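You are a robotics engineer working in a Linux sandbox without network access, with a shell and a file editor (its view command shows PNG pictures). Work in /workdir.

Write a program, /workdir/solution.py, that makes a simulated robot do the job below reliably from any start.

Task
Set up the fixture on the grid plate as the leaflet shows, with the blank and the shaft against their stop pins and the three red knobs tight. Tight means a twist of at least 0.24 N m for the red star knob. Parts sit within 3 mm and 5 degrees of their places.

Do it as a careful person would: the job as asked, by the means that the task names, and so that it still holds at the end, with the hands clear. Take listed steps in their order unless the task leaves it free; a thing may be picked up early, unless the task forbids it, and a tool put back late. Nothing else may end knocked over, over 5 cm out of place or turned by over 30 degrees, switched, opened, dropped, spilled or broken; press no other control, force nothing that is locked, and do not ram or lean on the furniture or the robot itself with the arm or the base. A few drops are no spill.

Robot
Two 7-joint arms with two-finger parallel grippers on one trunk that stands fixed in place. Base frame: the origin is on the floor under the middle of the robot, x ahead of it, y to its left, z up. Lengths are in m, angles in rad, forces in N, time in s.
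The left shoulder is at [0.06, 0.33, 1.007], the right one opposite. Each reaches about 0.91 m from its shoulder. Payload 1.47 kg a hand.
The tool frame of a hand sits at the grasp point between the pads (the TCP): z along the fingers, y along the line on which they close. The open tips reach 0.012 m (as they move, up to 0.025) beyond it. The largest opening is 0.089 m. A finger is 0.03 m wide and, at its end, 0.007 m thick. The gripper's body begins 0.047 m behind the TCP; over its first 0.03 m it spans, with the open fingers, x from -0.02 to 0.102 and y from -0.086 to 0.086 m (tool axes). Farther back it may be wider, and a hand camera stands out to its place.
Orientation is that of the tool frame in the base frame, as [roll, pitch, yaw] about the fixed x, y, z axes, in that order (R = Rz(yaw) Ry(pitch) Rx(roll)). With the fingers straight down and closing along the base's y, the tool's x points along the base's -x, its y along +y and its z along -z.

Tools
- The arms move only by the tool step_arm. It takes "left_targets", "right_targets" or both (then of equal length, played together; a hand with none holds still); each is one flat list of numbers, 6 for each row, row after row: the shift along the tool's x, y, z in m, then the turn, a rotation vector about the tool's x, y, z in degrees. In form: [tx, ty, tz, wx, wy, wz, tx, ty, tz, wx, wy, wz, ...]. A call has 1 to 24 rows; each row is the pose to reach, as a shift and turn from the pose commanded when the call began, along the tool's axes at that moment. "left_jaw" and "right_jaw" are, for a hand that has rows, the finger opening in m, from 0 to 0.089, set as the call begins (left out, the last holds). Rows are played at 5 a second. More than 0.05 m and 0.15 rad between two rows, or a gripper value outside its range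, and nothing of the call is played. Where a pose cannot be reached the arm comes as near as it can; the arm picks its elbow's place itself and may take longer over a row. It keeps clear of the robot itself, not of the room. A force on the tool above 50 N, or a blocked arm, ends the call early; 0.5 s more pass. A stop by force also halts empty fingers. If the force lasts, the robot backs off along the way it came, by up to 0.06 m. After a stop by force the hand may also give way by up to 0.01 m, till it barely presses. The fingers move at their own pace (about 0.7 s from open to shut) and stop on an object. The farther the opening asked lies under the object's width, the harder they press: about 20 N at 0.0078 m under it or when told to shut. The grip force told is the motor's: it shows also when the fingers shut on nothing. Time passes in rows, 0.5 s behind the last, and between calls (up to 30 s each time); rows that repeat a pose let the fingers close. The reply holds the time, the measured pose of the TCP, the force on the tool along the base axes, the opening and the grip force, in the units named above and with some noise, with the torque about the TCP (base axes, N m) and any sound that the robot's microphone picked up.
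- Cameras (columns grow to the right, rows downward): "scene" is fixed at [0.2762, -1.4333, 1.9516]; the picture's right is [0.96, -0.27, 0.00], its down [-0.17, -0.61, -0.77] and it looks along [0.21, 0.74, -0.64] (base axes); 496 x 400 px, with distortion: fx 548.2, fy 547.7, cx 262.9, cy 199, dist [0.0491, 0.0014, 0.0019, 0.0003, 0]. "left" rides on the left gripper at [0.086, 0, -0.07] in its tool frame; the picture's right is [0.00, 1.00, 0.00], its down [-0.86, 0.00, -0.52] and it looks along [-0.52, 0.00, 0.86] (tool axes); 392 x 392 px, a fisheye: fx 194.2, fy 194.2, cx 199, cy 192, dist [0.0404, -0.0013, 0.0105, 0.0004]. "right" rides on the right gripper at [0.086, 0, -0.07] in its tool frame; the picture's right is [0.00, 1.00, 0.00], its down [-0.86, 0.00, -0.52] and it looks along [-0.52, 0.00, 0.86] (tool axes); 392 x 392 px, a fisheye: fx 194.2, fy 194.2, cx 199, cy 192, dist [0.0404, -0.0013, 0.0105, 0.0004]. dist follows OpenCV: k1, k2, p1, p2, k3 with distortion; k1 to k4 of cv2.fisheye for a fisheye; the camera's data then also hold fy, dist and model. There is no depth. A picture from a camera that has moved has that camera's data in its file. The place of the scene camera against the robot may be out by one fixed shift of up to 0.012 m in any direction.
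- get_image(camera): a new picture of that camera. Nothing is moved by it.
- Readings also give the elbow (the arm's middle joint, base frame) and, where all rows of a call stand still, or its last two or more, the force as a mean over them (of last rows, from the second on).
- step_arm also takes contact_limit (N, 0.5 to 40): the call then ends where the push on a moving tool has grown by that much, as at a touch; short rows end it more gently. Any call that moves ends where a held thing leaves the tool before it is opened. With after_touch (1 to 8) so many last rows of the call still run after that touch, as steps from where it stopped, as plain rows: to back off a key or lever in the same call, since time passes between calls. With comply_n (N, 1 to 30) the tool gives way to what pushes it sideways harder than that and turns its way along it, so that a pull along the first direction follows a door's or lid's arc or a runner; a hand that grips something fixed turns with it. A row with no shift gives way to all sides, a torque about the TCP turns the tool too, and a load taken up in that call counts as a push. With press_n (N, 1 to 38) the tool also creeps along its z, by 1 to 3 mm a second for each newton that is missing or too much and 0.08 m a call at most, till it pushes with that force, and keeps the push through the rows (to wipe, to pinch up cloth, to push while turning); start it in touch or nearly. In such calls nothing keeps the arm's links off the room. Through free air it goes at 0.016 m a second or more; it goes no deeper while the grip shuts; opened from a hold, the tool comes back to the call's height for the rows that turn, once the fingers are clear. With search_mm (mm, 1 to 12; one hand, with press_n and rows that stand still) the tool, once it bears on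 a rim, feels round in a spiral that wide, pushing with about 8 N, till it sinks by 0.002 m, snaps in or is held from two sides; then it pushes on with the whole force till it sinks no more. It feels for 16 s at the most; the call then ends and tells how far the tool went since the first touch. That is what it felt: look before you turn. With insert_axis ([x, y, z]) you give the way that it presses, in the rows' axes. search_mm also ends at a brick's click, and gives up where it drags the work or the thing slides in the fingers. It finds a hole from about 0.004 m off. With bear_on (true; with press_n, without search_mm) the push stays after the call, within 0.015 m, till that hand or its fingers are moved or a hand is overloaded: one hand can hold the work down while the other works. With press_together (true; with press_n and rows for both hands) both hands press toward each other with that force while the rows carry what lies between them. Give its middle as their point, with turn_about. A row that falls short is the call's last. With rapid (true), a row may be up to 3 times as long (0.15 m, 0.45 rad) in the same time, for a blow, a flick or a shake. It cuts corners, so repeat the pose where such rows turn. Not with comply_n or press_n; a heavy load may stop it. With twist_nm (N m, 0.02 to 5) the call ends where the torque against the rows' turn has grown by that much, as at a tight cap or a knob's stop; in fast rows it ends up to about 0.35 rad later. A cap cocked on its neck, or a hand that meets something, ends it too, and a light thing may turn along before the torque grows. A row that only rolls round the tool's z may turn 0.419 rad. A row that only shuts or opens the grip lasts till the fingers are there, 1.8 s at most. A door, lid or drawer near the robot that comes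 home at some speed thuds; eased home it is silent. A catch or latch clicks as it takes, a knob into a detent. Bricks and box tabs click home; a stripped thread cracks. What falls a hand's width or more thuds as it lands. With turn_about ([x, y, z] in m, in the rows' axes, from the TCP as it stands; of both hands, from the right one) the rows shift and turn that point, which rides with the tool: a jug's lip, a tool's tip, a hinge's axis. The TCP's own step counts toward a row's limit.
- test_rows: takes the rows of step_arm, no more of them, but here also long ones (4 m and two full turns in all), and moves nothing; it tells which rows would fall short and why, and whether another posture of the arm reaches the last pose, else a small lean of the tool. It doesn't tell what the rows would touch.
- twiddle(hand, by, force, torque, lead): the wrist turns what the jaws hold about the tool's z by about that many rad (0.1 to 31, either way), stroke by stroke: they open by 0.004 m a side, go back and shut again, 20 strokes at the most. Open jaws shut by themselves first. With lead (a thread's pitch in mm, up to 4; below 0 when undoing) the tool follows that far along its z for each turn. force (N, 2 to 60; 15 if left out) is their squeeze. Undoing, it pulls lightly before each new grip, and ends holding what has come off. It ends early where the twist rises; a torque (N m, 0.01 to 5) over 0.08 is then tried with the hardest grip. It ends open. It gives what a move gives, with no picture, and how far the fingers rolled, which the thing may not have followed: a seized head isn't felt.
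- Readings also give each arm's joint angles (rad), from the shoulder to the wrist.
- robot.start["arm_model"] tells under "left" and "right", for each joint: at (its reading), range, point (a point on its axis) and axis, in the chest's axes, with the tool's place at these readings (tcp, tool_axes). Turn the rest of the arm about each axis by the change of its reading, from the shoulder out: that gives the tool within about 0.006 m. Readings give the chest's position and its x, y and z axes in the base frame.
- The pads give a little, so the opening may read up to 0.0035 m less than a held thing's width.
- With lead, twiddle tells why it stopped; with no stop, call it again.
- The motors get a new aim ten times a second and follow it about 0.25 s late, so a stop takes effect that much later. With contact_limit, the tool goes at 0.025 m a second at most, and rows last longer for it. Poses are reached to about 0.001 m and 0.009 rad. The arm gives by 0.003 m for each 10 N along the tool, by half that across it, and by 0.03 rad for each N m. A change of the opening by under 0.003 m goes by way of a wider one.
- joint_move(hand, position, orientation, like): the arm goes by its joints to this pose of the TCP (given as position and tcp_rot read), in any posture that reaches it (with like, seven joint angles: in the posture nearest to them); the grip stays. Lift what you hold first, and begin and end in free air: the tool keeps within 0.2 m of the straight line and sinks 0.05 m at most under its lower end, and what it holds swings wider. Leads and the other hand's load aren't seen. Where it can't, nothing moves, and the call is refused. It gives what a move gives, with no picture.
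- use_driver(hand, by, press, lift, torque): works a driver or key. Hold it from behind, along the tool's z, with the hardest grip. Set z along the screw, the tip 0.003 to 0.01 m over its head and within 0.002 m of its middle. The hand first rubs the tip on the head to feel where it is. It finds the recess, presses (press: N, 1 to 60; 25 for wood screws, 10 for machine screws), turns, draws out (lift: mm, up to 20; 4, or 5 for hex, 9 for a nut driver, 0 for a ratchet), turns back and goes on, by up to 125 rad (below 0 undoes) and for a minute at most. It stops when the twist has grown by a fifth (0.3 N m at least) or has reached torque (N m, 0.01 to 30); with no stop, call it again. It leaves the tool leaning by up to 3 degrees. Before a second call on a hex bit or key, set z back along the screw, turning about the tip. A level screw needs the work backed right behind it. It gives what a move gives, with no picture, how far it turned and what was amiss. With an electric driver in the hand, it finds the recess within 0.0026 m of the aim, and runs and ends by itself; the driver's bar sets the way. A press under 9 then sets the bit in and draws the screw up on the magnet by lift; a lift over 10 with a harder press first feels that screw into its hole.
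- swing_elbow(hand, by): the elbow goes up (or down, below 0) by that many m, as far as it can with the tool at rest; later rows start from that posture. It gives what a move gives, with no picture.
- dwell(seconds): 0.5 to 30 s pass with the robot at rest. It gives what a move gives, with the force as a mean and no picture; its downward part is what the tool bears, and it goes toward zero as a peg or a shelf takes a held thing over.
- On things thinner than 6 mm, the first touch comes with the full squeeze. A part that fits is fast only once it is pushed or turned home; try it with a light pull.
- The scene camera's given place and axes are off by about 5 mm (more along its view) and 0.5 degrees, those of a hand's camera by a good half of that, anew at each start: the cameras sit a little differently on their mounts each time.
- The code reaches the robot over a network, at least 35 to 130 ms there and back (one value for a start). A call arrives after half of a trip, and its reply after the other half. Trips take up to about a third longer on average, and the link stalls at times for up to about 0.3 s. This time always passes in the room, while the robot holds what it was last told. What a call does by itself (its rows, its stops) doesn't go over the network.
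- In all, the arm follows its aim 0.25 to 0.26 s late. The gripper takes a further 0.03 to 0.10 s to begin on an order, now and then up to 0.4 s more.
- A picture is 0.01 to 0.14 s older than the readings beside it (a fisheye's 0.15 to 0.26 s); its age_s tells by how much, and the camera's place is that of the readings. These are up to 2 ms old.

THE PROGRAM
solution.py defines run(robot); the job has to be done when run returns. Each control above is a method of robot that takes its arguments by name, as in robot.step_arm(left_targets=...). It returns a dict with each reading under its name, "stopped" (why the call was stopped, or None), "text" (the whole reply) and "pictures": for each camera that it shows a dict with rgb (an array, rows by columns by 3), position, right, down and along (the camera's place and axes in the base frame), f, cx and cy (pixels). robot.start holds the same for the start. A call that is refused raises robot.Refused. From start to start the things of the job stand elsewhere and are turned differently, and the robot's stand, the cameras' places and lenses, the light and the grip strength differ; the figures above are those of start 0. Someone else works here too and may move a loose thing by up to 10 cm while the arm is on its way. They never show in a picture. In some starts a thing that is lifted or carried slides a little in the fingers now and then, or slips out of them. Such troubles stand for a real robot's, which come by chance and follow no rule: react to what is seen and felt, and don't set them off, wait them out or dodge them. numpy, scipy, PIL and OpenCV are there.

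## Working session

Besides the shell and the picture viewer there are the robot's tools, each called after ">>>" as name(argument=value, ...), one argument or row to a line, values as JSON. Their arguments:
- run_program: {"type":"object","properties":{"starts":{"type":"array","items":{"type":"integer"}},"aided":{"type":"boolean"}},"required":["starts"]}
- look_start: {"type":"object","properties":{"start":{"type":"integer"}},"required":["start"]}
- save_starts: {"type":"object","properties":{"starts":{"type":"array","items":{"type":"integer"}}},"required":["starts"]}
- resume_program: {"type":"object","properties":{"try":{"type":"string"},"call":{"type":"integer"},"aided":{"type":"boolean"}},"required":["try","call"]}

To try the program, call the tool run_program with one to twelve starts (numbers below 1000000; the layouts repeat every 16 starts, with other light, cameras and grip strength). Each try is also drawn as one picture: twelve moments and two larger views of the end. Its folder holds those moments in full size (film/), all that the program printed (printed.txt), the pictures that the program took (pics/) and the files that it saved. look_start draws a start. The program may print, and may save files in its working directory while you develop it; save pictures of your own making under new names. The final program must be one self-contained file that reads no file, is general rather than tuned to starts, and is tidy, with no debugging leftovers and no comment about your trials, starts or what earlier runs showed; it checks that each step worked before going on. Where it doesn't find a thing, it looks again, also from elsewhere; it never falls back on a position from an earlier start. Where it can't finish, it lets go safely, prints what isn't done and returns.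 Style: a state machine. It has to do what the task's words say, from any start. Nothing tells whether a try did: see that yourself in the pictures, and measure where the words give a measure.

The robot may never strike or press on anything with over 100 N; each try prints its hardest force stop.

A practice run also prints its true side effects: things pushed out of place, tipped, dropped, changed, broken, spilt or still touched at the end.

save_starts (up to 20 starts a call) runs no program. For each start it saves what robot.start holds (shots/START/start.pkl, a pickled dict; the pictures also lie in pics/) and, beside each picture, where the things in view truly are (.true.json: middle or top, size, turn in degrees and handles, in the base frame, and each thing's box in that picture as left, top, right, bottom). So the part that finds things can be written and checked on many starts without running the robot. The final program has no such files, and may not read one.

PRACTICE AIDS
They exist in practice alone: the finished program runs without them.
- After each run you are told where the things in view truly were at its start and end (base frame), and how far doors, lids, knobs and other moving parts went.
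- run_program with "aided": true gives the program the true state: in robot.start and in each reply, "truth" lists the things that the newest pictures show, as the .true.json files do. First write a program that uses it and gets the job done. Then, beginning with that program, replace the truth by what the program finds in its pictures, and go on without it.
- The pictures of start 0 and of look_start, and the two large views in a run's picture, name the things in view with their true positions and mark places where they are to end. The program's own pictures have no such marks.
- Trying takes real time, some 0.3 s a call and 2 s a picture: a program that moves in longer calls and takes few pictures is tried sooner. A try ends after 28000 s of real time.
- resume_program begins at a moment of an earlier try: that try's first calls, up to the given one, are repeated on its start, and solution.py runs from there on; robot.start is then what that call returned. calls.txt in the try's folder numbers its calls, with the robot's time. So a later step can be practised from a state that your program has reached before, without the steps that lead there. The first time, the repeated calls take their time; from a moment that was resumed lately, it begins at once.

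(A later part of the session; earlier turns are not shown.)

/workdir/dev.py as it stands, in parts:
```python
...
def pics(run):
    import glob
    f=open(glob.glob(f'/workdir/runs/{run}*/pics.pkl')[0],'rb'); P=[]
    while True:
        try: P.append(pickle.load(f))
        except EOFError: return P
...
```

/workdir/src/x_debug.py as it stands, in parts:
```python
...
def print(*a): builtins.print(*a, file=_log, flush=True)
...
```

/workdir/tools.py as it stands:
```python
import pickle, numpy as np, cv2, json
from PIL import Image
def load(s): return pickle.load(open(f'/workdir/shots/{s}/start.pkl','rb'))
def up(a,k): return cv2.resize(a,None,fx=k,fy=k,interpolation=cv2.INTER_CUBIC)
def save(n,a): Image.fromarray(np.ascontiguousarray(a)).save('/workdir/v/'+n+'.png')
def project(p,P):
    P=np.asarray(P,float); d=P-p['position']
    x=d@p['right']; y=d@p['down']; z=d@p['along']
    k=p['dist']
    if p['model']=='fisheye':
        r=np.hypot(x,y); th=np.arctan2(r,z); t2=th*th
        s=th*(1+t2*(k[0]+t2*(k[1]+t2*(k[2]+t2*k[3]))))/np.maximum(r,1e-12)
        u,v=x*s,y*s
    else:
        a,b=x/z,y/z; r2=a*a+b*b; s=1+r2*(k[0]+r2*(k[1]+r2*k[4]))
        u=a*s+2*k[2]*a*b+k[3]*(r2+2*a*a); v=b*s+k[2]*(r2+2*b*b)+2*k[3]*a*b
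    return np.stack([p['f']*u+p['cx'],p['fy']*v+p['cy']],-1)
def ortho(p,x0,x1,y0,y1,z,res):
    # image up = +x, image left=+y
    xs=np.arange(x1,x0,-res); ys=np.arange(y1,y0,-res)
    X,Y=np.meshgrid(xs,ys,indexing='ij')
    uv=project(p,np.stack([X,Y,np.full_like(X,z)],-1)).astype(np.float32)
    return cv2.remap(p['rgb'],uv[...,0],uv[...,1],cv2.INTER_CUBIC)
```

>>> run_program(
  starts=[1,2,3,4],
  aided=true,
)

```text
start 1: the program ran to its end; ended at 496 s after 277 calls; force stops 0; side effects: vee block1 is still touched; picture: runs/018_start1/film.png
truly, at the start (base frame, m): red-banded rest pad middle [0.572, 0.358, 0.76], turned -74.0 degrees; red-banded rest pad middle [0.586, 0.309, 0.76], turned -74.0 degrees; red-banded rest pad middle [0.6, 0.26, 0.76], turned -74.0 degrees; blue-banded stop pin middle [0.614, 0.211, 0.768], turned -74.0 degrees; blue-banded stop pin middle [0.628, 0.162, 0.768], turned -74.0 degrees; blue-banded stop pin middle [0.627, 0.374, 0.768], turned -74.0 degrees; blue-banded stop pin middle [0.642, 0.325, 0.768], turned -74.0 degrees; yellow-banded heel post middle [0.656, 0.276, 0.778], turned -74.0 degrees; yellow-banded heel post middle [0.67, 0.227, 0.778], turned -74.0 degrees; yellow-banded heel post middle [0.684, 0.178, 0.778], turned -74.0 degrees; black vee block middle [0.697, 0.35, 0.768], turned -74.0 degrees; black vee block middle [0.73, 0.235, 0.768], turned -74.0 degrees; square aluminium blank middle [0.814, -0.283, 0.758], turned -91.0 degrees; turned aluminium shaft middle [0.744, -0.516, 0.763], turned -121.0 degrees; steel strap clamp middle [0.555, -0.204, 0.746], turned -104.0 degrees; steel strap clamp middle [0.627, -0.319, 0.746], turned -122.0 degrees
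truly, at the end (base frame, m): red-banded rest pad middle [0.75, 0.01, 0.762], turned -89.0 degrees; red-banded rest pad middle [0.69, 0.01, 0.762], turned -80.0 degrees; red-banded rest pad middle [0.72, -0.02, 0.762], turned -59.0 degrees; blue-banded stop pin middle [0.81, -0.11, 0.77], turned -100.0 degrees; blue-banded stop pin middle [0.78, -0.02, 0.77], turned -40.0 degrees; blue-banded stop pin middle [0.75, 0.04, 0.77], turned -150.0 degrees; blue-banded stop pin middle [0.69, 0.04, 0.77], turned -140.0 degrees; yellow-banded heel post middle [0.81, 0.01, 0.78], turned -70.0 degrees; yellow-banded heel post middle [0.63, 0.01, 0.78], turned -80.0 degrees; yellow-banded heel post middle [0.72, -0.17, 0.78], turned -30.0 degrees; black vee block middle [0.75, -0.11, 0.77], turned -90.0 degrees; black vee block middle [0.698, -0.059, 0.921], turned -87.0 degrees; square aluminium blank middle [0.814, -0.283, 0.758], turned -91.0 degrees; turned aluminium shaft middle [0.744, -0.516, 0.763], turned -121.0 degrees; steel strap clamp middle [0.555, -0.204, 0.746], turned -104.0 degrees; steel strap clamp middle [0.627, -0.319, 0.746], turned -122.0 degrees
TROUBLE vee block carry the left arm did not get through: out of reach
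n, another exception occurred:

Traceback (most recent call last):
  File "solution.py", line 1206, in run
    try: _run(Spy(robot))
         ~~~~^^^^^^^^^^^^
  File "solution.py", line 1176, in run
    Job(robot).run()
    ~~~~~~~~~~~~~~^^
  File "solution.py", line 903, in run
    self.busy.go(self.busy.pose.shifted(0.06 * UP), rest=3)  #D
    ~~~~~~~~~~~~^^^^^^^^^^^^^^^^^^^^^^^^^^^^^^^^^^^^^^^^^^^
  File "solution.py", line 635, in go
    raise Trouble(f'the {self.name} arm did not get through: {stopped or "out of reach"}')
<run_path>.Trouble: the left arm did not get through: out of reach

start 2: the program ran to its end; ended at 487 s after 273 calls; force stops 0; side effects: vee block1 is still touched; picture: runs/018_start2/film.png
truly, at the start (base frame, m): red-banded rest pad middle [0.607, 0.324, 0.76], turned -68.0 degrees; red-banded rest pad middle [0.626, 0.277, 0.76], turned -68.0 degrees; red-banded rest pad middle [0.645, 0.229, 0.76], turned -68.0 degrees; blue-banded stop pin middle [0.663, 0.182, 0.768], turned -68.0 degrees; blue-banded stop pin middle [0.682, 0.135, 0.768], turned -68.0 degrees; blue-banded stop pin middle [0.661, 0.346, 0.768], turned -68.0 degrees; blue-banded stop pin middle [0.679, 0.298, 0.768], turned -68.0 degrees; yellow-banded heel post middle [0.698, 0.251, 0.778], turned -68.0 degrees; yellow-banded heel post middle [0.717, 0.203, 0.778], turned -68.0 degrees; yellow-banded heel post middle [0.736, 0.156, 0.778], turned -68.0 degrees; black vee block middle [0.732, 0.329, 0.768], turned -68.0 degrees; black vee block middle [0.776, 0.217, 0.768], turned -68.0 degrees; square aluminium blank middle [0.833, -0.274, 0.758], turned -72.0 degrees; turned aluminium shaft middle [0.785, -0.483, 0.763], turned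 -94.0 degrees; steel strap clamp middle [0.574, -0.336, 0.746], turned -107.0 degrees; steel strap clamp middle [0.637, -0.338, 0.746], turned -92.0 degrees
truly, at the end (base frame, m): red-banded rest pad middle [0.75, 0.01, 0.762], turned -80.0 degrees; red-banded rest pad middle [0.69, 0.01, 0.762], turned -70.0 degrees; red-banded rest pad middle [0.72, -0.02, 0.762], turned -60.0 degrees; blue-banded stop pin middle [0.81, -0.11, 0.77], turned -90.0 degrees; blue-banded stop pin middle [0.78, -0.02, 0.77], turned -30.0 degrees; blue-banded stop pin middle [0.75, 0.04, 0.77], turned -141.0 degrees; blue-banded stop pin middle [0.69, 0.04, 0.77], turned -140.0 degrees; yellow-banded heel post middle [0.81, 0.01, 0.78], turned -60.0 degrees; yellow-banded heel post middle [0.63, 0.01, 0.78], turned -80.0 degrees; yellow-banded heel post middle [0.72, -0.17, 0.78], turned -31.0 degrees; black vee block middle [0.75, -0.11, 0.77], turned -90.0 degrees; black vee block middle [0.705, -0.053, 0.922], turned -86.0 degrees; square aluminium blank middle [0.833, -0.274, 0.758], turned -72.0 degrees; turned aluminium shaft middle [0.785, -0.483, 0.763], turned -94.0 degrees; steel strap clamp middle [0.574, -0.336, 0.746], turned -107.0 degrees; steel strap clamp middle [0.637, -0.338, 0.746], turned -92.0 degrees
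TROUBLE vee block carry the left arm did not get through: out of reach
n, another exception occurred:

Traceback (most recent call last):
  File "solution.py", line 1206, in run
    try: _run(Spy(robot))
         ~~~~^^^^^^^^^^^^
  File "solution.py", line 1176, in run
    Job(robot).run()
    ~~~~~~~~~~~~~~^^
  File "solution.py", line 903, in run
    self.busy.go(self.busy.pose.shifted(0.06 * UP), rest=3)  #D
    ~~~~~~~~~~~~^^^^^^^^^^^^^^^^^^^^^^^^^^^^^^^^^^^^^^^^^^^
  File "solution.py", line 635, in go
    raise Trouble(f'the {self.name} arm did not get through: {stopped or "out of reach"}')
<run_path>.Trouble: the left arm did not get through: out of reach

start 3: the program ran to its end; ended at 471 s after 273 calls; force stops 0; side effects: vee block0 is still touched; picture: runs/018_start3/film.png
truly, at the start (base frame, m): red-banded rest pad middle [0.685, 0.346, 0.76], turned -110.0 degrees; red-banded rest pad middle [0.668, 0.298, 0.76], turned -110.0 degrees; red-banded rest pad middle [0.651, 0.25, 0.76], turned -110.0 degrees; blue-banded stop pin middle [0.634, 0.202, 0.768], turned -110.0 degrees; blue-banded stop pin middle [0.617, 0.154, 0.768], turned -110.0 degrees; blue-banded stop pin middle [0.74, 0.327, 0.768], turned -110.0 degrees; blue-banded stop pin middle [0.723, 0.279, 0.768], turned -110.0 degrees; yellow-banded heel post middle [0.706, 0.231, 0.778], turned -110.0 degrees; yellow-banded heel post middle [0.688, 0.183, 0.778], turned -110.0 degrees; yellow-banded heel post middle [0.671, 0.135, 0.778], turned -110.0 degrees; black vee block middle [0.782, 0.267, 0.768], turned -110.0 degrees; black vee block middle [0.742, 0.154, 0.768], turned -110.0 degrees; square aluminium blank middle [0.829, -0.346, 0.758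], turned -81.0 degrees; turned aluminium shaft middle [0.76, -0.531, 0.763], turned -78.0 degrees; steel strap clamp middle [0.542, -0.277, 0.746], turned -95.0 degrees; steel strap clamp middle [0.652, -0.31, 0.746], turned -84.0 degrees
truly, at the end (base frame, m): red-banded rest pad middle [0.69, 0.01, 0.762], turned -121.0 degrees; red-banded rest pad middle [0.72, -0.02, 0.762], turned -130.0 degrees; red-banded rest pad middle [0.75, 0.01, 0.762], turned -110.0 degrees; blue-banded stop pin middle [0.78, -0.02, 0.77], turned -79.0 degrees; blue-banded stop pin middle [0.81, -0.11, 0.77], turned -129.0 degrees; blue-banded stop pin middle [0.75, 0.04, 0.77], turned 180.0 degrees; blue-banded stop pin middle [0.69, 0.04, 0.77], turned -170.0 degrees; yellow-banded heel post middle [0.81, 0.01, 0.78], turned -100.0 degrees; yellow-banded heel post middle [0.63, 0.01, 0.78], turned -120.0 degrees; yellow-banded heel post middle [0.72, -0.17, 0.78], turned -60.0 degrees; black vee block middle [0.7, -0.069, 0.925], turned -92.0 degrees; black vee block middle [0.75, -0.11, 0.77], turned -90.0 degrees; square aluminium blank middle [0.829, -0.346, 0.758], turned -81.0 degrees; turned aluminium shaft middle [0.76, -0.531, 0.763], turned -78.0 degrees; steel strap clamp middle [0.542, -0.277, 0.746], turned -95.0 degrees; steel strap clamp middle [0.652, -0.31, 0.746], turned -84.0 degrees
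TROUBLE vee block carry the left arm did not get through: out of reach
n, another exception occurred:

Traceback (most recent call last):
  File "solution.py", line 1206, in run
    try: _run(Spy(robot))
         ~~~~^^^^^^^^^^^^
  File "solution.py", line 1176, in run
    Job(robot).run()
    ~~~~~~~~~~~~~~^^
  File "solution.py", line 903, in run
    self.busy.go(self.busy.pose.shifted(0.06 * UP), rest=3)  #D
    ~~~~~~~~~~~~^^^^^^^^^^^^^^^^^^^^^^^^^^^^^^^^^^^^^^^^^^^
  File "solution.py", line 635, in go
    raise Trouble(f'the {self.name} arm did not get through: {stopped or "out of reach"}')
<run_path>.Trouble: the left arm did not get through: out of reach

start 4: the program ran to its end; ended at 503 s after 274 calls; force stops 0; side effects: vee block1 is still touched; picture: runs/018_start4/film.png
truly, at the start (base frame, m): red-banded rest pad middle [0.611, 0.314, 0.76], turned -80.0 degrees; red-banded rest pad middle [0.619, 0.263, 0.76], turned -80.0 degrees; red-banded rest pad middle [0.628, 0.213, 0.76], turned -80.0 degrees; blue-banded stop pin middle [0.636, 0.163, 0.768], turned -80.0 degrees; blue-banded stop pin middle [0.645, 0.113, 0.768], turned -80.0 degrees; blue-banded stop pin middle [0.668, 0.323, 0.768], turned -80.0 degrees; blue-banded stop pin middle [0.676, 0.273, 0.768], turned -80.0 degrees; yellow-banded heel post middle [0.685, 0.223, 0.778], turned -80.0 degrees; yellow-banded heel post middle [0.693, 0.172, 0.778], turned -80.0 degrees; yellow-banded heel post middle [0.702, 0.122, 0.778], turned -80.0 degrees; black vee block middle [0.734, 0.292, 0.768], turned -80.0 degrees; black vee block middle [0.754, 0.174, 0.768], turned -80.0 degrees; square aluminium blank middle [0.804, -0.312, 0.758], turned -94.0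 degrees; turned aluminium shaft middle [0.724, -0.506, 0.763], turned -65.0 degrees; steel strap clamp middle [0.558, -0.293, 0.746], turned -118.0 degrees; steel strap clamp middle [0.648, -0.286, 0.746], turned -81.0 degrees
truly, at the end (base frame, m): red-banded rest pad middle [0.75, 0.01, 0.762], turned -80.0 degrees; red-banded rest pad middle [0.69, 0.01, 0.762], turned -80.0 degrees; red-banded rest pad middle [0.72, -0.02, 0.762], turned -49.0 degrees; blue-banded stop pin middle [0.81, -0.11, 0.77], turned -100.0 degrees; blue-banded stop pin middle [0.78, -0.02, 0.77], turned -50.0 degrees; blue-banded stop pin middle [0.75, 0.04, 0.77], turned -150.0 degrees; blue-banded stop pin middle [0.69, 0.04, 0.77], turned -151.0 degrees; yellow-banded heel post middle [0.81, 0.01, 0.78], turned -72.0 degrees; yellow-banded heel post middle [0.63, 0.01, 0.78], turned -90.0 degrees; yellow-banded heel post middle [0.72, -0.17, 0.78], turned -30.0 degrees; black vee block middle [0.75, -0.11, 0.77], turned -90.0 degrees; black vee block middle [0.701, -0.061, 0.922], turned -88.0 degrees; square aluminium blank middle [0.804, -0.312, 0.758], turned -94.0 degrees; turned aluminium shaft middle [0.724, -0.506, 0.763], turned -65.0 degrees; steel strap clamp middle [0.558, -0.293, 0.746], turned -118.0 degrees; steel strap clamp middle [0.648, -0.286, 0.746], turned -81.0 degrees
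TROUBLE vee block carry the left arm did not get through: out of reach
n, another exception occurred:

Traceback (most recent call last):
  File "solution.py", line 1206, in run
    try: _run(Spy(robot))
         ~~~~^^^^^^^^^^^^
  File "solution.py", line 1176, in run
    Job(robot).run()
    ~~~~~~~~~~~~~~^^
  File "solution.py", line 903, in run
    self.busy.go(self.busy.pose.shifted(0.06 * UP), rest=3)  #D
    ~~~~~~~~~~~~^^^^^^^^^^^^^^^^^^^^^^^^^^^^^^^^^^^^^^^^^^^
  File "solution.py", line 635, in go
    raise Trouble(f'the {self.name} arm did not get through: {stopped or "out of reach"}')
<run_path>.Trouble: the left arm did not get through: out of reach
```

```bash
cd /workdir; ls runs | tail -4
```

```text
018_start1
018_start2
018_start3
018_start4
```

```bash
cd /workdir; for r in 1 3; do grep -v '^ *File\|^    \|^Trace' runs/018_start$r/log.txt | tail -32 | head -24 | cut -c1-200; done; for r in 1 2 3 4; do ./lg 018_start$r | grep -E "^(width|lifted|in hand|sink|searched|placed|refit)" | tr '\n' ' ' | sed 's/refit/\nrefit/g' | sed 's/  */ /g' | cut -c1-260; done > v/tmp.txt; head -30 v/tmp.txt
```

```text
== choose vee block
== plan vee block
plan 0.4294239891501732 left 35 [0.7296 0.2348 0.7598] 16.047906376692254 [ 0.69   -0.1099  0.7618] 0.0591349311588936 False
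== approach vee block
  #262 474.9 step r n20 [0.4993, -0.499, 0.9962] [0.1, 20.0, -0.3] F[0.5, -0.1, -0.2] T[-0.01, 0.0, 0.01] o0.0803 g0.0 q4=2.248   
  #263 479.0 step l n17 [0.7268, 0.234, 0.8356] [15.9, 34.8, -0.2] F[-0.3, 0.1, 0.8] T[-0.03, -0.02, 0.0] o0.0884 g0.0 q4=1.747 {'left_jaw': 0.089}  
  #264 pic 46 left
refit [-0.206  -0.1296  0.    ] 0.30998447744767077 0.90890175
== pick vee block
  #265 480.3 step l n3 [0.7272, 0.2344, 0.821] [16.2, 35.1, 0.3] F[0.4, 0.6, 0.5] T[-0.01, -0.01, 0.0] o0.0855 g0.1 q4=1.738 {'left_jaw': 0.086}  
  #266 482.8 step l n7 [0.7274, 0.2342, 0.7866] [16.0, 34.8, -0.1] F[0.5, -0.3, 0.7] T[0.0, 0.01, 0.04] o0.0855 g0.1 q4=1.717 {'contact_limit': 5}  
  #267 484.0 step l n3 [0.7274, 0.2342, 0.7868] [16.0, 34.8, -0.1] F[-0.3, -0.4, 0.1] T[0.02, 0.02, -0.01] o0.0855 g0.0 q4=1.717   
  #268 485.3 step l n3 [0.7274, 0.2342, 0.7858] [16.0, 34.8, -0.1] F[0.0, 0.4, 0.5] T[-0.01, -0.01, -0.02] o0.0855 g0.0 q4=1.717   
  #269 486.5 step l n3 [0.7274, 0.2342, 0.7858] [16.0, 34.8, -0.1] F[-0.8, -0.3, -0.2] T[0.0, 0.02, 0.02] o0.0855 g0.0 q4=1.717   
  #270 487.9 step l n2 [0.7273, 0.2341, 0.7858] [16.0, 34.8, -0.2] F[0.4, 0.3, 0.3] T[-0.01, -0.06, -0.02] o0.076 g26.9 q4=1.717 {'left_jaw': 0.0}  
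width 0.076 [-0.0572 -0.0245 -0.2975]
  #271 489.4 step l n4 [0.7269, 0.2337, 0.8065] [16.0, 34.7, -0.2] F[0.5, -0.6, -3.4] T[0.01, -0.01, 0.0] o0.076 g26.9 q4=1.731   
lifted 0.076 26.9
== carry vee block
  #272 492.9 step l n22 [0.6947, -0.0617, 0.9251] [2.2, 35.2, 0.3] F[-0.8, -0.3, -3.0] T[-0.01, 0.03, -0.03] o0.076 g27.0 q4=1.304   ['left hand out of reach, approached as far as the arm can: row 14 
  #273 493.8 step l n7 [0.694, -0.0626, 0.9218] [2.2, 35.1, 0.3] F[0.7, 0.8, -3.4] T[-0.02, 0.02, 0.02] o0.076 g26.5 q4=1.307   ['left hand out of reach, approached as far as the arm can: row 1 (row 1
TROUBLE the left arm did not get through: out of reach
  #274 pic 47 scene
  #275 pic 48 left
== plan vee block
plan 0.40340685032413215 left 35 [0.781  0.2681 0.76  ] -19.382817504834577 [ 0.6894 -0.1092  0.762 ] 0.10153372448709463 False
== approach vee block
  #257 447.8 step r n20 [0.4979, -0.4965, 0.9977] [-0.2, 19.9, -0.2] F[0.5, -0.6, -0.6] T[0.03, -0.02, 0.0] o0.0805 g0.1 q4=2.307   
  #258 449.1 step r n4 [0.5, -0.5005, 0.9973] [0.2, 20.2, 0.3] F[0.3, 0.6, -1.0] T[-0.01, 0.04, -0.01] o0.0805 g0.2 q4=2.297   
  #259 453.2 step l n18 [0.7786, 0.2697, 0.8355] [-19.0, 34.7, -0.0] F[-1.2, 0.4, -0.3] T[-0.02, 0.03, 0.01] o0.0888 g0.0 q4=1.574 {'left_jaw': 0.089}  
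  #260 pic 46 left
refit [ 0.629  -0.5388  0.    ] -0.22159554982851404 0.83352774
== pick vee block
  #261 454.4 step l n3 [0.7792, 0.2704, 0.8207] [-19.5, 35.2, -0.1] F[0.7, 1.0, 0.0] T[-0.03, -0.04, 0.01] o0.0856 g0.1 q4=1.566 {'left_jaw': 0.086}  
  #262 456.8 step l n7 [0.7803, 0.2675, 0.7861] [-19.5, 35.2, -0.1] F[-0.1, 0.0, -1.1] T[0.0, -0.01, 0.02] o0.0856 g0.0 q4=1.534 {'contact_limit': 5}  
  #263 457.9 step l n3 [0.7786, 0.2691, 0.7864] [-19.5, 35.2, -0.1] F[0.3, 0.4, 0.2] T[0.02, 0.01, -0.02] o0.0856 g0.0 q4=1.543   
  #264 459.1 step l n3 [0.7787, 0.2691, 0.7864] [-19.5, 35.2, -0.1] F[-0.7, 0.6, -0.5] T[-0.04, 0.02, 0.02] o0.0856 g0.0 q4=1.543   
  #265 460.2 step l n3 [0.7782, 0.2683, 0.7865] [-19.5, 35.2, -0.1] F[-0.1, 0.0, -0.6] T[0.0, -0.03, 0.0] o0.0856 g0.1 q4=1.545   
  #266 461.9 step l n2 [0.7784, 0.2684, 0.7868] [-19.5, 34.9, -0.1] F[1.0, -0.1, 3.2] T[-0.07, -0.05, 0.01] o0.076 g27.5 q4=1.543 {'left_jaw': 0.0}  
width 0.076 [-0.3771 -0.4308  0.5163]
  #267 463.2 step l n4 [0.7779, 0.2686, 0.8046] [-19.5, 34.7, -0.0] F[-0.1, -0.6, -3.1] T[0.01, 0.01, -0.02] o0.076 g28.3 q4=1.559   
lifted 0.076 28.3
== carry vee block
  #268 467.7 step l n23 [0.6948, -0.0711, 0.9283] [-2.0, 35.4, 0.2] F[0.8, 0.3, -2.4] T[0.01, 0.02, -0.02] o0.076 g27.4 q4=1.307   ['left hand out of reach, approached as far as the arm can: row 15 (r
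  #269 469.2 step l n7 [0.6951, -0.0715, 0.9276] [-2.0, 35.4, 0.1] F[0.4, 0.0, -2.9] T[-0.01, 0.0, 0.01] o0.076 g27.5 q4=1.306   ['left hand out of reach, approached as far as the arm can: row 1 (row 
TROUBLE the left arm did not get through: out of reach
  #270 pic 47 scene
  #271 pic 48 left

refit [-0.4201 -0.3107 0. ] 0.0 0.8971721 width 0.0235 [0.3544 0.0749 0.8813] lifted 0.0235 27.2 in hand [-0.9 0. 0.05 0.69] 0.0235 in hand [1.14 3.01 1.29 0.61] 0.0235 sink [ 0.2376 -0.1245 -0.1115] placed [-0.2841 0.4091 0. ] 0.0 0.7438497 
refit [ 0.3594 -0.1014 0. ] 0.0 1.0 width 0.024 [0.4764 0.0319 0.1118] lifted 0.024 27.4 in hand [-0.17 0. 0.08 0.75] 0.024 in hand [0.45 0.72 3.25 0.78] 0.024 sink [ 0.3292 -0.3294 0.2314] placed [ 0.2092 -0.6764 0. ] 0.0 1.0 
refit [-0.5683 0.0161 0. ] 0.0 0.6824478 width 0.0239 [-0.4445 0.2312 -0.0363] lifted 0.0239 26.6 in hand [-0.93 0. 0.27 0.58] 0.0239 in hand [4.75 5.67 2.03 0.58] 0.0239 sink [-0.0842 -0.1011 -0.003 ] placed [-0.5092 0.0018 0. ] 0.0 0.6065756 
refit [ 0.4287 -0.4695 0. ] 0.0 0.8888889 width 0.0162 [-0.0649 0.0375 -0.2597] lifted 0.0162 26.6 in hand [-0.01 0. 0.49 0.58] 0.0162 in hand [-0.28 -1.17 1.37 0.59] 0.0162 sink [ 0.0405 -0.0067 0.0131] placed [ 0.1411 -1.1307 0. ] 0.0 0.8580216 
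refit [ 0.1676 -0.3851 0. ] 0.0 0.6666667 width 0.0158 [-0.3309 -0.4664 0.6511] lifted 0.0158 26.6 in hand [0.5 0. 0.29 0.92] 0.0158 in hand [ 0.27 -3.94 1.01 1. ] 0.0158 sink [ 0.2752 0.1306 -0.1198] placed [ 0.3441 -0.3738 0. ] 0.0 0.7607301 
refit [-1.2269 0.9493 0. ] 0.0 0.5294118 width 0.0157 [0.3842 0.2375 0.254 ] lifted 0.0157 26.3 in hand [-0. 0. 0.25 0.51] 0.0157 in hand [ -1.98 -11.32 4.95 0.69] 0.0157 sink [-0.1678 0.031 -0.0011] placed [-1.7551 0.2844 0. ] 0.0 0.55363613 
refit [-2.2694 -0.4186 0. ] 0.0 0.6358387 width 0.0161 [ 0.2081 -0.278 0.354 ] lifted 0.0161 27.0 in hand [-1.73 0. 0.17 0.6 ] 0.0161 in hand [ -1.97 -12.39 4.71 0.75] 0.0161 sink [ 0.4946 -0.2781 0.1988] placed [-1.5061 0.7463 0. ] 0.0 0.6363636 
refit [-0.841 -0.0257 0. ] 0.0 0.7586207 width 0.0179 [ 0.636 -0.14 0.3356] lifted 0.0179 27.3 in hand [-0.69 0. 0.15 0.93] 0.0179 in hand [2.24 2.56 3.23 0.92] 0.0179 sink [ 0.1606 -0.2895 0.0201] placed [-0.3842 -0.2606 0. ] 0.0 1.0 
refit [-0.3917 -0.3067 0. ] 0.0 1.0 width 0.018 [0.6277 0.1823 0.7356] lifted 0.018 27.0 in hand [-0.41 0. 0.25 0.44] 0.018 in hand [ 6.87 10.44 7.52 0.31] 0.018 sink [ 0.0455 -0.3443 -0.0355] placed [ 0.5398 -0.4679 0. ] 0.0 1.0 
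refit [-0.5294 -0.2513 0. ] 0.0 0.6401691 width 0.0178 [-0.0187 0.0328 -0.1715] lifted 0.0178 27.3 in hand [-1.47 0. 0.14 0.43] 0.0178 in hand [0.79 3.31 3.11 0.56] 0.0178 sink [ 0.3499 -0.3218 0.3 ] placed [ 0.1665 -0.0467 0. ] 0.0 0.66 
refit [ 0.2864 -0.1347 0. ] 0.24136942610115142 0.7908754 width 0.0762 [ 0.0157 -0.0482 0.5025] lifted 0.0762 26.7 in hand [0.12 0. 0.29 0.81] 0.0762 in hand [ 0.02 -0. 0.63 0.8 ] 0.0762 sink [ 0.3167 -0.1726 10.5011] searched [-0.5833 -0.0726 0.0011] placed [
refit [ 0.3607 -0.0213 0. ] 0.779160856459197 0.65010005 width 0.0759 [ 0.2125 -0.0752 0.7521] lifted 0.0759 26.6 in hand [-0.67 0. 0.26 0.49] 0.0759 in hand [-1.05 -0.04 2.22 0.54] 0.0759 sink [ 0.1596 -0.1374 9.1005] searched [-0.0404 0.1626 -0.2995] placed 
refit [-0.206 -0.1296 0. ] 0.30998447744767077 0.90890175 width 0.076 [-0.0572 -0.0245 -0.2975] lifted 0.076 26.9 

refit [-0.7513 0.0023 0. ] 0.0 0.87678975 width 0.024 [ 0.0188 -0.1337 -0.0955] lifted 0.024 27.7 in hand [-1.07 0. 0.19 0.76] 0.024 in hand [0.92 3.28 1.12 0.63] 0.024 sink [ 0.4711 -0.5371 0.0945] placed [-0.2478 -0.0401 0. ] 0.0 0.8269231 
refit [-0.049 -0.0743 0. ] 0.0 1.0 width 0.0239 [ 0.0963 -0.0473 -0.265 ] lifted 0.0239 27.8 in hand [-0.05 0. 0.38 0.76] 0.0239 in hand [1.8 3.62 7.96 0.81] 0.0239 sink [ 0.1031 0.0518 -0.0863] placed [ 0.2507 -0.4361 0. ] 0.0 1.0 
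refit [-1.124 -0.1057 0. ] 0.0 0.862569 width 0.0237 [-0.7458 -0.3041 -0.9131] lifted 0.0237 27.9 in hand [-1.23 0. 0.12 0.68] 0.0237 in hand [1.27 2.7 0.56 0.55] 0.0237 sink [-0.0115 -0.3701 0.2038] placed [-0.6783 0.0324 0. ] 0.0 0.6651383 
refit [-0.3659 -1.0744 0. ] 0.0 0.71428573 width 0.0158 [-0.1111 0.037 0.0094] lifted 0.0158 27.9 in hand [-0.09 0. 0.21 0.82] 0.0158 in hand [-1.78 -9.45 6.03 0.68] 0.0158 sink [ 0.3514 -0.0979 -0.2973] placed [ 0.4204 -0.3178 0. ] 0.0 0.8057241 
refit [0.1129 0.6894 0. ] 0.0 0.5236804 width 0.0161 [-1.1589 -0.1563 -0.6257] lifted 0.0161 28.1 in hand [-0.64 0. 0.16 0.92] 0.0157 in hand [ 0.62 -18.41 1.56 1. ] 0.0157 sink [ 0.0519 0.3079 -0.0453] placed [-0.4098 0.4441 0. ] 0.0 0.875 
refit [-2.083 -0.2933 0. ] 0.0 0.7742696 width 0.0159 [ 0.4658 0.1842 -1.0228] lifted 0.0159 28.0 in hand [-1.8 0. 0.33 0.49] 0.0159 in hand [ -2. -11.81 3.94 0.91] 0.0159 sink [ 0.0726 -0.5477 0.0806] placed [-1.9005 0.3726 0. ] 0.0 0.5819485 
refit [-1.6925 -0.3191 0. ] 0.0 0.75757575 width 0.0164 [0.223 0.1358 0.2772] lifted 0.0164 28.1 in hand [-2.05 0. 0.08 0.59] 0.0164 in hand [ 2.58 -8.48 13.08 0.88] 0.0164 sink [ 0.0905 -0.4821 0.3991] placed [-1.7223 0.274 0. ] 0.0 0.5960076 
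refit [-0.6412 -0.5327 0. ] 0.0 0.962963 width 0.0171 [ 0.0183 0.2999 -0.0412] lifted 0.0171 27.9 in hand [-0.71 0. 0.57 0.71] 0.0171 in hand [2.29 2.57 3.08 0.59] 0.0171 sink [ 0.0461 -0.1745 -0.1372] placed [-0.3532 0.0424 0. ] 0.0 1.0 
refit [-0.2293 0.0425 0. ] 0.0 1.0 width 0.0177 [0.3103 0.6303 0.1674] lifted 0.0177 27.8 in hand [0.04 0. 0.1 1. ] 0.0177 in hand [-0.23 1.53 0.41 1. ] 0.0177 sink [-0.033 -0.017 0.0822] placed [ 0.1611 -0.6637 0. ] 0.0 1.0 
refit [-0.8535 -0.0993 0. ] 0.0 0.66625726 width 0.0177 [-0.1056 0.0171 -0.4483] lifted 0.0177 27.5 in hand [-2.03 0. 0.23 0.43] 0.0177 in hand [0.17 3.29 2.92 0.59] 0.0177 sink [ 0.2256 -0.0186 -0.0993] placed [-0.3807 -0.1398 0. ] 0.0 0.6475977 
refit [0.056 0.1661 0. ] -0.293027339603956 0.85318154 width 0.0758 [ 0.0344 -0.1799 0.1257] lifted 0.0758 27.9 in hand [-0.07 0. 0.01 0.84] 0.0758 in hand [-0.16 0.45 0.68 0.86] 0.0758 sink [ 0.1399 -0.4781 9.4957] searched [ 0.0399 -0.1781 -0.0043] placed [ 
refit [ 0.2018 -0.0785 0. ] 0.4440755353936151 0.6897762 width 0.0759 [ 0.0522 -0.4736 -0.8248] lifted 0.0759 27.6 in hand [-0.37 0. 0.07 0.62] 0.0759 in hand [-1.03 -1.17 1.17 0.6 ] 0.0759 sink [0.1839 0.0343 0.1975] placed [-0.1088 0.2143 0. ] 0.322207236324
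refit [0.201 0.1824 0. ] -0.2936290705056308 0.9139466 width 0.0758 [-0.2368 0.2356 -0.3743] lifted 0.0758 28.3 

refit [-0.1953 0.1241 0. ] 0.0 0.90991527 width 0.0235 [-0.3009 0.0267 0.0951] lifted 0.0235 27.9 in hand [-0.13 0. 0.46 0.83] 0.0235 in hand [-4.89 -5.89 12.23 0.76] 0.0235 sink [ 0.1853 -0.2483 0.0224] placed [ 0.4075 -0.4038 0. ] 0.0 0.8352913 
```

```bash
cd /workdir && grep "out of reach" runs/018_start1/log.txt | cut -c100-900; python3 - <<'EOF'
from dev import *
for run in ('018_start1','018_start3','010_start0'):
    P=pics(run)
    for i,p in enumerate(P):
        if 'vee' in p['tag'] and p['cam']!='scene': print(run,i,p['tag'],p['cam'],p['state'][p['cam']+'_position'],p['state'][p['cam']+'_joint angles'],p['state'][p['cam']+'_elbow'])
d=load(0); print(d['arm_model']['left'])
EOF
grep -h -o " g[0-9.]* " runs/0{08,10}_start0/log.txt | sort | uniq -c | sort -k1 -n | tail -12
```

```text
3, -0.03] o0.076 g27.0 q4=1.304   ['left hand out of reach, approached as far as the arm can: row 14 (row 14: joint 1 at its end (1 is at the shoulder); short by 0.03 m and 0.017 rad)']
.02] o0.076 g26.5 q4=1.307   ['left hand out of reach, approached as far as the arm can: row 1 (row 1: joint 1 at its end (1 is at the shoulder); short by 0.016 m and 0.0 rad)']

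 -0.03] o0.076 g27.2 q4=1.302   ['left hand out of reach, approached as far as the arm can: row 1 (row 1: joint 1 at its end (1 is at the shoulder); short by 0.007 m and 0.0 rad)']
, -0.02] o0.076 g26.5 q4=1.293   ['left hand out of reach, approached as far as the arm can: row 1 (row 1: joint 1 at its end (1 is at the shoulder); short by 0.017 m and 0.0 rad)']




018_start1 40 approach vee block left [0.6943, 0.3495, 0.8365] [0.571, 0.578, -0.539, 2.044, 0.562, 0.035, -0.086] [0.2404, 0.2459, 1.226]
018_start1 41 carry vee block left [0.6879, -0.1099, 0.8183] [1.168, 1.11, -0.757, 1.262, 0.4, 0.513, 0.602] [0.2022, 0.0872, 1.1015]
018_start1 42 check vee block left [0.6873, -0.1098, 0.8382] [1.173, 1.065, -0.756, 1.286, 0.377, 0.513, 0.602] [0.2002, 0.0919, 1.1166]
018_start1 43 approach vee block right [0.6903, -0.1106, 0.8421] [-2.079, -1.101, 1.969, 1.37, 1.033, 1.182, -0.145] [0.234, -0.117, 1.1209]
018_start1 44 carry vee block right [0.7514, -0.1107, 0.8209] [-2.356, -1.267, 2.026, 0.939, 1.056, 1.271, -0.047] [0.2973, -0.1632, 1.0734]
018_start1 45 check vee block right [0.7508, -0.1101, 0.841] [-2.328, -1.239, 1.995, 0.97, 1.061, 1.278, -0.04] [0.2867, -0.1597, 1.0798]
018_start1 46 approach vee block left [0.7268, 0.234, 0.8356] [2.691, -0.75, -2.388, 1.747, -1.438, 0.639, 1.452] [0.2814, 0.3986, 1.1941]
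018_start1 48 carry vee block left [0.694, -0.0626, 0.9218] [3.063, -1.328, -1.583, 1.307, -1.923, 1.445, 1.295] [0.3499, 0.301, 1.0752]
018_start3 40 approach vee block left [0.7382, 0.1561, 0.8361] [0.461, 0.667, -0.187, 1.752, 0.698, 0.157, -0.644] [0.2632, 0.2405, 1.2064]
018_start3 41 carry vee block left [0.6881, -0.1087, 0.8185] [1.155, 1.098, -0.737, 1.269, 0.37, 0.503, 0.614] [0.2047, 0.0905, 1.1089]
018_start3 42 check vee block left [0.6902, -0.1095, 0.8352] [1.166, 1.068, -0.74, 1.293, 0.309, 0.476, 0.656] [0.2016, 0.0911, 1.1123]
018_start3 43 approach vee block right [0.6903, -0.1092, 0.841] [-2.391, -0.787, 2.587, 1.422, 0.424, 0.916, 0.115] [0.2552, -0.1882, 1.1815]
018_start3 44 carry vee block right [0.7507, -0.1104, 0.8201] [-2.538, -1.059, 2.583, 0.991, 0.496, 1.075, 0.12] [0.3014, -0.1938, 1.1123]
018_start3 45 check vee block right [0.7505, -0.1108, 0.8397] [-2.525, -1.04, 2.55, 0.979, 0.517, 1.114, 0.105] [0.3009, -0.1952, 1.1169]
018_start3 46 approach vee block left [0.7786, 0.2697, 0.8355] [2.457, -1.025, -2.208, 1.574, -1.173, 0.452, 0.38] [0.2927, 0.4655, 1.1328]
018_start3 48 carry vee block left [0.6951, -0.0715, 0.9276] [3.06, -1.344, -1.559, 1.306, -1.934, 1.419, 1.223] [0.3485, 0.3013, 1.072]
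010_start0 40 approach vee block left [0.6763, 0.2823, 0.8421] [0.159, 0.429, -0.049, 2.157, 0.223, -0.056, -0.169] [0.2269, 0.3061, 1.2546]
010_start0 41 carry vee block left [0.688, -0.1098, 0.8246] [0.983, 0.979, -0.461, 1.286, -0.11, 0.476, 0.887] [0.2291, 0.1181, 1.1317]
010_start0 42 check vee block left [0.6876, -0.1101, 0.8435] [0.984, 0.942, -0.459, 1.295, -0.117, 0.496, 0.874] [0.2278, 0.1226, 1.1428]
010_start0 43 approach vee block right [0.6901, -0.1103, 0.8401] [-2.354, -0.805, 2.531, 1.424, 0.473, 0.925, 0.094] [0.2516, -0.1814, 1.1819]
010_start0 44 carry vee block right [0.7509, -0.1109, 0.8196] [-2.546, -1.056, 2.602, 0.993, 0.478, 1.07, 0.127] [0.3027, -0.2002, 1.111]
010_start0 45 check vee block right [0.7495, -0.1096, 0.8388] [-2.527, -1.031, 2.567, 0.995, 0.499, 1.1, 0.119] [0.2991, -0.1934, 1.1206]
010_start0 46 approach vee block left [0.668, 0.1624, 0.8426] [0.737, 0.508, -0.417, 2.086, 0.387, 0.005, -0.033] [0.2103, 0.2218, 1.2373]
010_start0 47 carry vee block left [0.6872, -0.1096, 0.8244] [1.127, 1.058, -0.681, 1.283, 0.271, 0.492, 0.66] [0.2087, 0.0952, 1.1154]
010_start0 48 check vee block left [0.6864, -0.1094, 0.8438] [1.141, 1.021, -0.695, 1.3, 0.246, 0.499, 0.67] [0.2009, 0.1006, 1.1287]
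{'at': [1.45264, -0.31241, -0.87266, 2.03174, -0.24539, 1.32226, -2.4754], 'range': [[-3.05433, 3.05433], [-2.02458, 2.05949], [-3.05433, 3.05433], [-0.05236, 3.15905], [-3.05433, 3.05433], [-1.65806, 3.10669], [-3.05433, 3.05433]], 'point': [[0.06, 0.33, 0.0], [0.06, 0.33, 0.0], [0.0494, 0.4194, 0.2788], [0.0931, 0.3923, 0.2892], [0.3803, 0.1905, 0.2777], [0.3803, 0.1905, 0.2777], [0.44, 0.1436, 0.1807]], 'axis': [[0.0, 0.0, -1.0], [0.993, 0.1179, 0.0], [0.0362, -0.3053, -0.9516], [0.5524, 0.7996, -0.2355], [-0.762, 0.5989, 0.2463], [0.6179, 0.7862, 0.0], [0.0002, -0.0002, 1.0]], 'slides': [False, False, False, False, False, False, False], 'tcp': [0.44, 0.1436, 0.0309], 'tool_axes': [[-1.0, -0.0001, 0.0002], [-0.0001, 1.0, 0.0002], [-0.0002, 0.0002, -1.0]]}
      6  g20.4 
      7  g20.2 
     11  g19.5 
     13  g19.6 
     15  g0.2 
     16  g20.1 
     19  g19.8 
     21  g19.7 
     23  g20.0 
     29  g19.9 
     95  g0.1 
     98  g0.0 
```

```bash
cd /workdir && python3 - <<'EOF'
from dev import *
for run in ('018_start1','018_start3'):
    P=pics(run)
    for i,p in enumerate(P):
        if p['cam']!='scene' and (i<12 or i%3==2 or i>42): print(i,p['tag'][:12],p['cam'][0],np.round(p['state'][p['cam']+'_position'],2).tolist(),'L',np.round(p['state']['left_joint angles'],1).tolist(),'R',np.round(p['state']['right_joint angles'],1).tolist())
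EOF
cat kin.py | head -60
```

```text
0 find_plate N r [0.68, -0.11, 0.92] L [-0.6, -0.2, 0.1, 2.3, 0.3, 0.8, -0.6] R [0.0, 0.4, 0.4, 1.9, -0.3, 0.4, 0.2]
1 find_plate N r [0.66, -0.08, 0.9] L [-0.6, -0.2, 0.1, 2.3, 0.3, 0.8, -0.6] R [0.3, 0.6, 0.1, 1.4, -0.3, 1.1, 1.3]
2 find_plate N r [0.66, -0.11, 0.9] L [-0.6, -0.2, 0.1, 2.3, 0.3, 0.8, -0.6] R [-0.2, 0.7, 0.6, 1.4, -0.3, 1.1, -0.9]
3 find_plate N r [0.7, -0.11, 0.9] L [-0.6, -0.2, 0.1, 2.3, 0.3, 0.8, -0.6] R [0.3, 0.5, 0.0, 2.0, -0.1, -0.1, 0.0]
4 find_plate N l [0.68, -0.04, 0.92] L [0.2, 0.6, 0.4, 1.5, -0.6, 0.5, 0.5] R [-0.5, -0.2, 0.0, 2.3, 0.2, 0.8, -0.6]
5 find_plate N l [0.65, -0.02, 0.9] L [0.5, 0.8, 0.2, 1.2, -0.4, 1.1, 1.3] R [-0.5, -0.2, 0.0, 2.3, 0.2, 0.8, -0.6]
6 find_plate N l [0.65, -0.02, 0.9] L [-0.0, 0.9, 0.8, 1.3, -0.4, 1.1, -0.8] R [-0.5, -0.2, 0.0, 2.3, 0.2, 0.8, -0.6]
7 find_plate N l [0.7, -0.04, 0.9] L [0.5, 0.6, -0.0, 1.7, -0.5, 0.0, 0.5] R [-0.5, -0.2, 0.0, 2.3, 0.2, 0.8, -0.6]
8 search_rack  l [0.64, 0.26, 0.92] L [0.1, 0.2, 0.0, 2.2, -0.2, 0.3, 0.3] R [-0.5, -0.2, 0.0, 2.3, 0.2, 0.8, -0.6]
9 search_rack  l [0.56, 0.22, 0.89] L [0.1, 0.0, 0.0, 2.5, -0.6, 0.2, 0.7] R [-0.5, -0.2, 0.0, 2.3, 0.2, 0.8, -0.6]
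10 approach res l [0.57, 0.36, 0.84] L [0.1, 0.2, -0.1, 2.4, -0.0, 0.2, 0.1] R [-0.5, -0.2, 0.0, 2.3, 0.2, 0.8, -0.6]
11 carry rest p l [0.75, 0.01, 0.82] L [0.4, 1.0, 0.1, 1.1, -0.2, 0.7, 0.4] R [-0.5, -0.2, 0.0, 2.3, 0.2, 0.8, -0.6]
14 carry rest p r [0.71, -0.02, 0.82] L [-0.1, -0.2, -0.3, 2.3, 0.1, 0.7, -0.5] R [-0.3, 1.0, 0.8, 1.6, -0.7, 0.3, -0.1]
17 carry rest p l [0.69, 0.01, 0.82] L [0.4, 0.9, 0.1, 1.2, -0.1, 0.9, 0.4] R [-2.4, 0.6, 2.1, 2.3, -0.5, 0.8, 0.0]
20 carry stop p r [0.81, -0.11, 0.83] L [-0.1, -0.2, -0.3, 2.3, 0.1, 0.7, -0.5] R [-2.5, -1.1, 2.6, 1.1, 0.8, 0.7, -0.4]
23 carry stop p r [0.78, -0.03, 0.83] L [-0.1, -0.2, -0.3, 2.3, 0.1, 0.7, -0.5] R [-2.6, -1.1, 2.6, 1.1, 1.5, 1.0, -1.7]
26 carry stop p l [0.75, 0.05, 0.83] L [-0.0, 0.9, 0.5, 1.3, 0.2, 0.6, -1.2] R [-1.5, -0.4, 1.0, 2.3, 0.7, 0.9, -0.9]
29 carry stop p l [0.69, 0.05, 0.83] L [-0.0, 0.7, 0.5, 1.6, 0.4, 0.5, -1.3] R [-1.5, -0.4, 1.0, 2.3, 0.7, 0.9, -0.9]
32 carry heel p l [0.8, 0.01, 0.84] L [0.8, 1.1, -0.5, 1.2, 0.2, 0.4, 0.5] R [-1.5, -0.4, 1.0, 2.3, 0.7, 0.9, -0.9]
35 carry heel p r [0.72, -0.18, 0.84] L [0.5, -0.4, -0.9, 2.3, -0.2, 0.8, -0.2] R [-2.6, -0.9, 2.4, 1.4, 1.4, 1.3, -2.0]
38 carry heel p l [0.63, 0.01, 0.84] L [0.8, 0.8, -0.5, 1.3, 0.4, 1.1, -0.1] R [-1.7, -0.6, 1.1, 2.2, 0.9, 1.0, -1.0]
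41 carry vee bl l [0.69, -0.11, 0.82] L [1.2, 1.1, -0.8, 1.3, 0.4, 0.5, 0.6] R [-1.7, -0.6, 1.1, 2.2, 0.9, 1.0, -1.0]
43 approach vee r [0.69, -0.11, 0.84] L [1.0, -0.7, -1.2, 2.3, -0.8, 1.0, 0.2] R [-2.1, -1.1, 2.0, 1.4, 1.0, 1.2, -0.1]
44 carry vee bl r [0.75, -0.11, 0.82] L [1.0, -0.7, -1.2, 2.3, -0.8, 1.0, 0.2] R [-2.4, -1.3, 2.0, 0.9, 1.1, 1.3, -0.0]
45 check vee bl r [0.75, -0.11, 0.84] L [1.0, -0.7, -1.2, 2.3, -0.8, 1.0, 0.2] R [-2.3, -1.2, 2.0, 1.0, 1.1, 1.3, -0.0]
46 approach vee l [0.73, 0.23, 0.84] L [2.7, -0.8, -2.4, 1.7, -1.4, 0.6, 1.5] R [-1.7, -0.6, 1.1, 2.2, 0.9, 1.0, -1.0]
48 carry vee bl l [0.69, -0.06, 0.92] L [3.1, -1.3, -1.6, 1.3, -1.9, 1.4, 1.3] R [-1.7, -0.6, 1.1, 2.2, 0.9, 1.0, -1.0]
0 find_plate N r [0.66, -0.11, 0.92] L [-0.5, -0.2, 0.1, 2.3, 0.2, 0.8, -0.6] R [-0.0, 0.4, 0.4, 2.0, -0.3, 0.4, 0.2]
1 find_plate N r [0.64, -0.09, 0.9] L [-0.5, -0.2, 0.1, 2.3, 0.2, 0.8, -0.6] R [0.3, 0.5, 0.2, 1.5, -0.3, 1.0, 1.3]
2 find_plate N r [0.64, -0.11, 0.9] L [-0.5, -0.2, 0.1, 2.3, 0.2, 0.8, -0.6] R [-0.2, 0.6, 0.7, 1.6, -0.3, 1.0, -0.9]
3 find_plate N r [0.68, -0.11, 0.9] L [-0.5, -0.2, 0.1, 2.3, 0.2, 0.8, -0.6] R [0.3, 0.4, 0.0, 2.1, -0.0, -0.2, -0.0]
4 find_plate N l [0.66, -0.04, 0.92] L [0.2, 0.6, 0.5, 1.6, -0.6, 0.5, 0.5] R [-0.4, -0.2, -0.0, 2.3, 0.2, 0.8, -0.5]
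5 find_plate N l [0.63, -0.02, 0.9] L [0.5, 0.7, 0.2, 1.3, -0.4, 1.1, 1.4] R [-0.4, -0.2, -0.0, 2.3, 0.2, 0.8, -0.5]
6 find_plate N l [0.63, -0.02, 0.9] L [-0.1, 0.8, 0.8, 1.4, -0.4, 1.0, -0.8] R [-0.4, -0.2, -0.0, 2.3, 0.2, 0.8, -0.5]
7 find_plate N l [0.68, -0.04, 0.9] L [0.6, 0.6, -0.1, 1.8, -0.5, -0.0, 0.6] R [-0.4, -0.2, -0.0, 2.3, 0.2, 0.8, -0.5]
8 search_rack  l [0.64, 0.26, 0.92] L [0.1, 0.2, 0.0, 2.2, -0.2, 0.3, 0.3] R [-0.4, -0.2, -0.0, 2.3, 0.2, 0.8, -0.5]
9 search_rack  l [0.56, 0.22, 0.89] L [0.1, 0.0, 0.0, 2.4, -0.6, 0.2, 0.7] R [-0.4, -0.2, -0.0, 2.3, 0.2, 0.8, -0.5]
10 approach res l [0.65, 0.25, 0.84] L [0.1, 0.4, 0.0, 2.1, 0.0, 0.3, -0.0] R [-0.4, -0.2, -0.0, 2.3, 0.2, 0.8, -0.5]
11 carry rest p l [0.75, 0.01, 0.82] L [0.4, 1.0, 0.0, 1.1, -0.2, 0.7, 0.4] R [-0.4, -0.2, -0.0, 2.3, 0.2, 0.8, -0.5]
14 carry rest p l [0.71, -0.02, 0.82] L [0.5, 0.8, 0.0, 1.5, -0.2, 0.3, 0.3] R [-0.4, -0.2, -0.0, 2.3, 0.2, 0.8, -0.5]
17 carry rest p l [0.69, 0.01, 0.82] L [0.4, 0.9, 0.1, 1.2, -0.1, 0.9, 0.4] R [-0.4, -0.2, -0.0, 2.3, 0.2, 0.8, -0.5]
20 carry stop p r [0.81, -0.11, 0.82] L [-0.1, -0.2, -0.3, 2.3, 0.1, 0.8, -0.5] R [0.1, 1.0, 0.3, 1.1, -0.4, 0.6, 0.1]
23 carry stop p r [0.78, -0.03, 0.83] L [-0.1, -0.2, -0.3, 2.3, 0.1, 0.8, -0.5] R [-0.3, 1.3, 1.0, 1.2, -0.4, 0.6, -0.9]
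26 carry stop p l [0.75, 0.05, 0.83] L [-0.0, 0.9, 0.5, 1.3, 0.2, 0.6, -1.2] R [-2.4, 0.5, 2.1, 2.3, -0.4, 0.8, -0.1]
29 carry stop p l [0.68, 0.05, 0.83] L [-0.1, 0.8, 0.5, 1.7, 0.3, 0.5, -1.2] R [-2.4, 0.5, 2.1, 2.3, -0.4, 0.8, -0.1]
32 carry heel p l [0.8, 0.01, 0.84] L [0.8, 1.1, -0.5, 1.2, 0.1, 0.4, 0.5] R [-2.4, 0.5, 2.1, 2.3, -0.4, 0.8, -0.1]
35 carry heel p r [0.72, -0.17, 0.84] L [0.5, -0.3, -0.8, 2.3, -0.2, 0.8, -0.3] R [-2.7, -0.9, 2.5, 1.2, 1.0, 1.3, -1.9]
38 carry heel p l [0.63, 0.01, 0.83] L [0.8, 0.8, -0.4, 1.3, 0.3, 1.1, -0.0] R [-2.6, 0.4, 2.2, 2.3, -0.3, 0.8, -0.2]
41 carry vee bl l [0.69, -0.11, 0.82] L [1.2, 1.1, -0.7, 1.3, 0.4, 0.5, 0.6] R [-2.6, 0.4, 2.2, 2.3, -0.3, 0.8, -0.2]
43 approach vee r [0.69, -0.11, 0.84] L [1.0, -0.7, -1.2, 2.3, -0.8, 1.0, 0.2] R [-2.4, -0.8, 2.6, 1.4, 0.4, 0.9, 0.1]
44 carry vee bl r [0.75, -0.11, 0.82] L [1.0, -0.7, -1.2, 2.3, -0.8, 1.0, 0.2] R [-2.5, -1.1, 2.6, 1.0, 0.5, 1.1, 0.1]
45 check vee bl r [0.75, -0.11, 0.84] L [1.0, -0.7, -1.2, 2.3, -0.8, 1.0, 0.2] R [-2.5, -1.0, 2.6, 1.0, 0.5, 1.1, 0.1]
46 approach vee l [0.78, 0.27, 0.84] L [2.5, -1.0, -2.2, 1.6, -1.2, 0.5, 0.4] R [-2.5, 0.4, 2.2, 2.3, -0.3, 0.8, -0.2]
48 carry vee bl l [0.7, -0.07, 0.93] L [3.1, -1.3, -1.6, 1.3, -1.9, 1.4, 1.2] R [-2.5, 0.4, 2.2, 2.3, -0.3, 0.8, -0.2]
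import numpy as np
from scipy.spatial.transform import Rotation as Rot
def rodr(a,t):
    K=np.array([[0,-a[2],a[1]],[a[2],0,-a[0]],[-a[1],a[0],0]])
    return np.eye(3)+np.sin(t)*K+(1-np.cos(t))*K@K
class Kin:
    def __init__(s,m,chest):
        s.at=np.array(m['at']); s.lo,s.hi=np.array(m['range']).T
        s.pt=np.array(m['point'])+chest; s.ax=np.array(m['axis']); s.ax/=np.linalg.norm(s.ax,axis=1)[:,None]
        s.tcp=np.array(m['tcp'])+chest; s.R=np.array(m['tool_axes']).T
    def fk(s,q,jac=False):
        R=np.eye(3); t=np.zeros(3); P=[];A=[]
        for i in range(7):
            P.append(R@s.pt[i]+t); A.append(R@s.ax[i])
            Ri=rodr(s.ax[i],q[i]-s.at[i]); t=t+R@(s.pt[i]-Ri@s.pt[i]); R=R@Ri
        p=R@s.tcp+t; P=np.array(P); A=np.array(A)
        if jac: return p,R@s.R,np.vstack([np.cross(A,p-P).T,A.T]),P
        return p,R@s.R
    def ik(s,p,R,q,n=100):
        q=np.array(q,float)
        for k in range(n):
            a,B,J,_=s.fk(q,True)
            e=np.r_[p-a,Rot.from_matrix(R@B.T).as_rotvec()*0.3]; J[3:]*=0.3
            if np.linalg.norm(e)<1e-5: break
            dq=J.T@np.linalg.solve(J@J.T+1e-4*np.eye(6),e)
            q=np.clip(q+dq/max(1,np.abs(dq).max()/0.3),s.lo,s.hi)
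        return q,np.linalg.norm(e)
```

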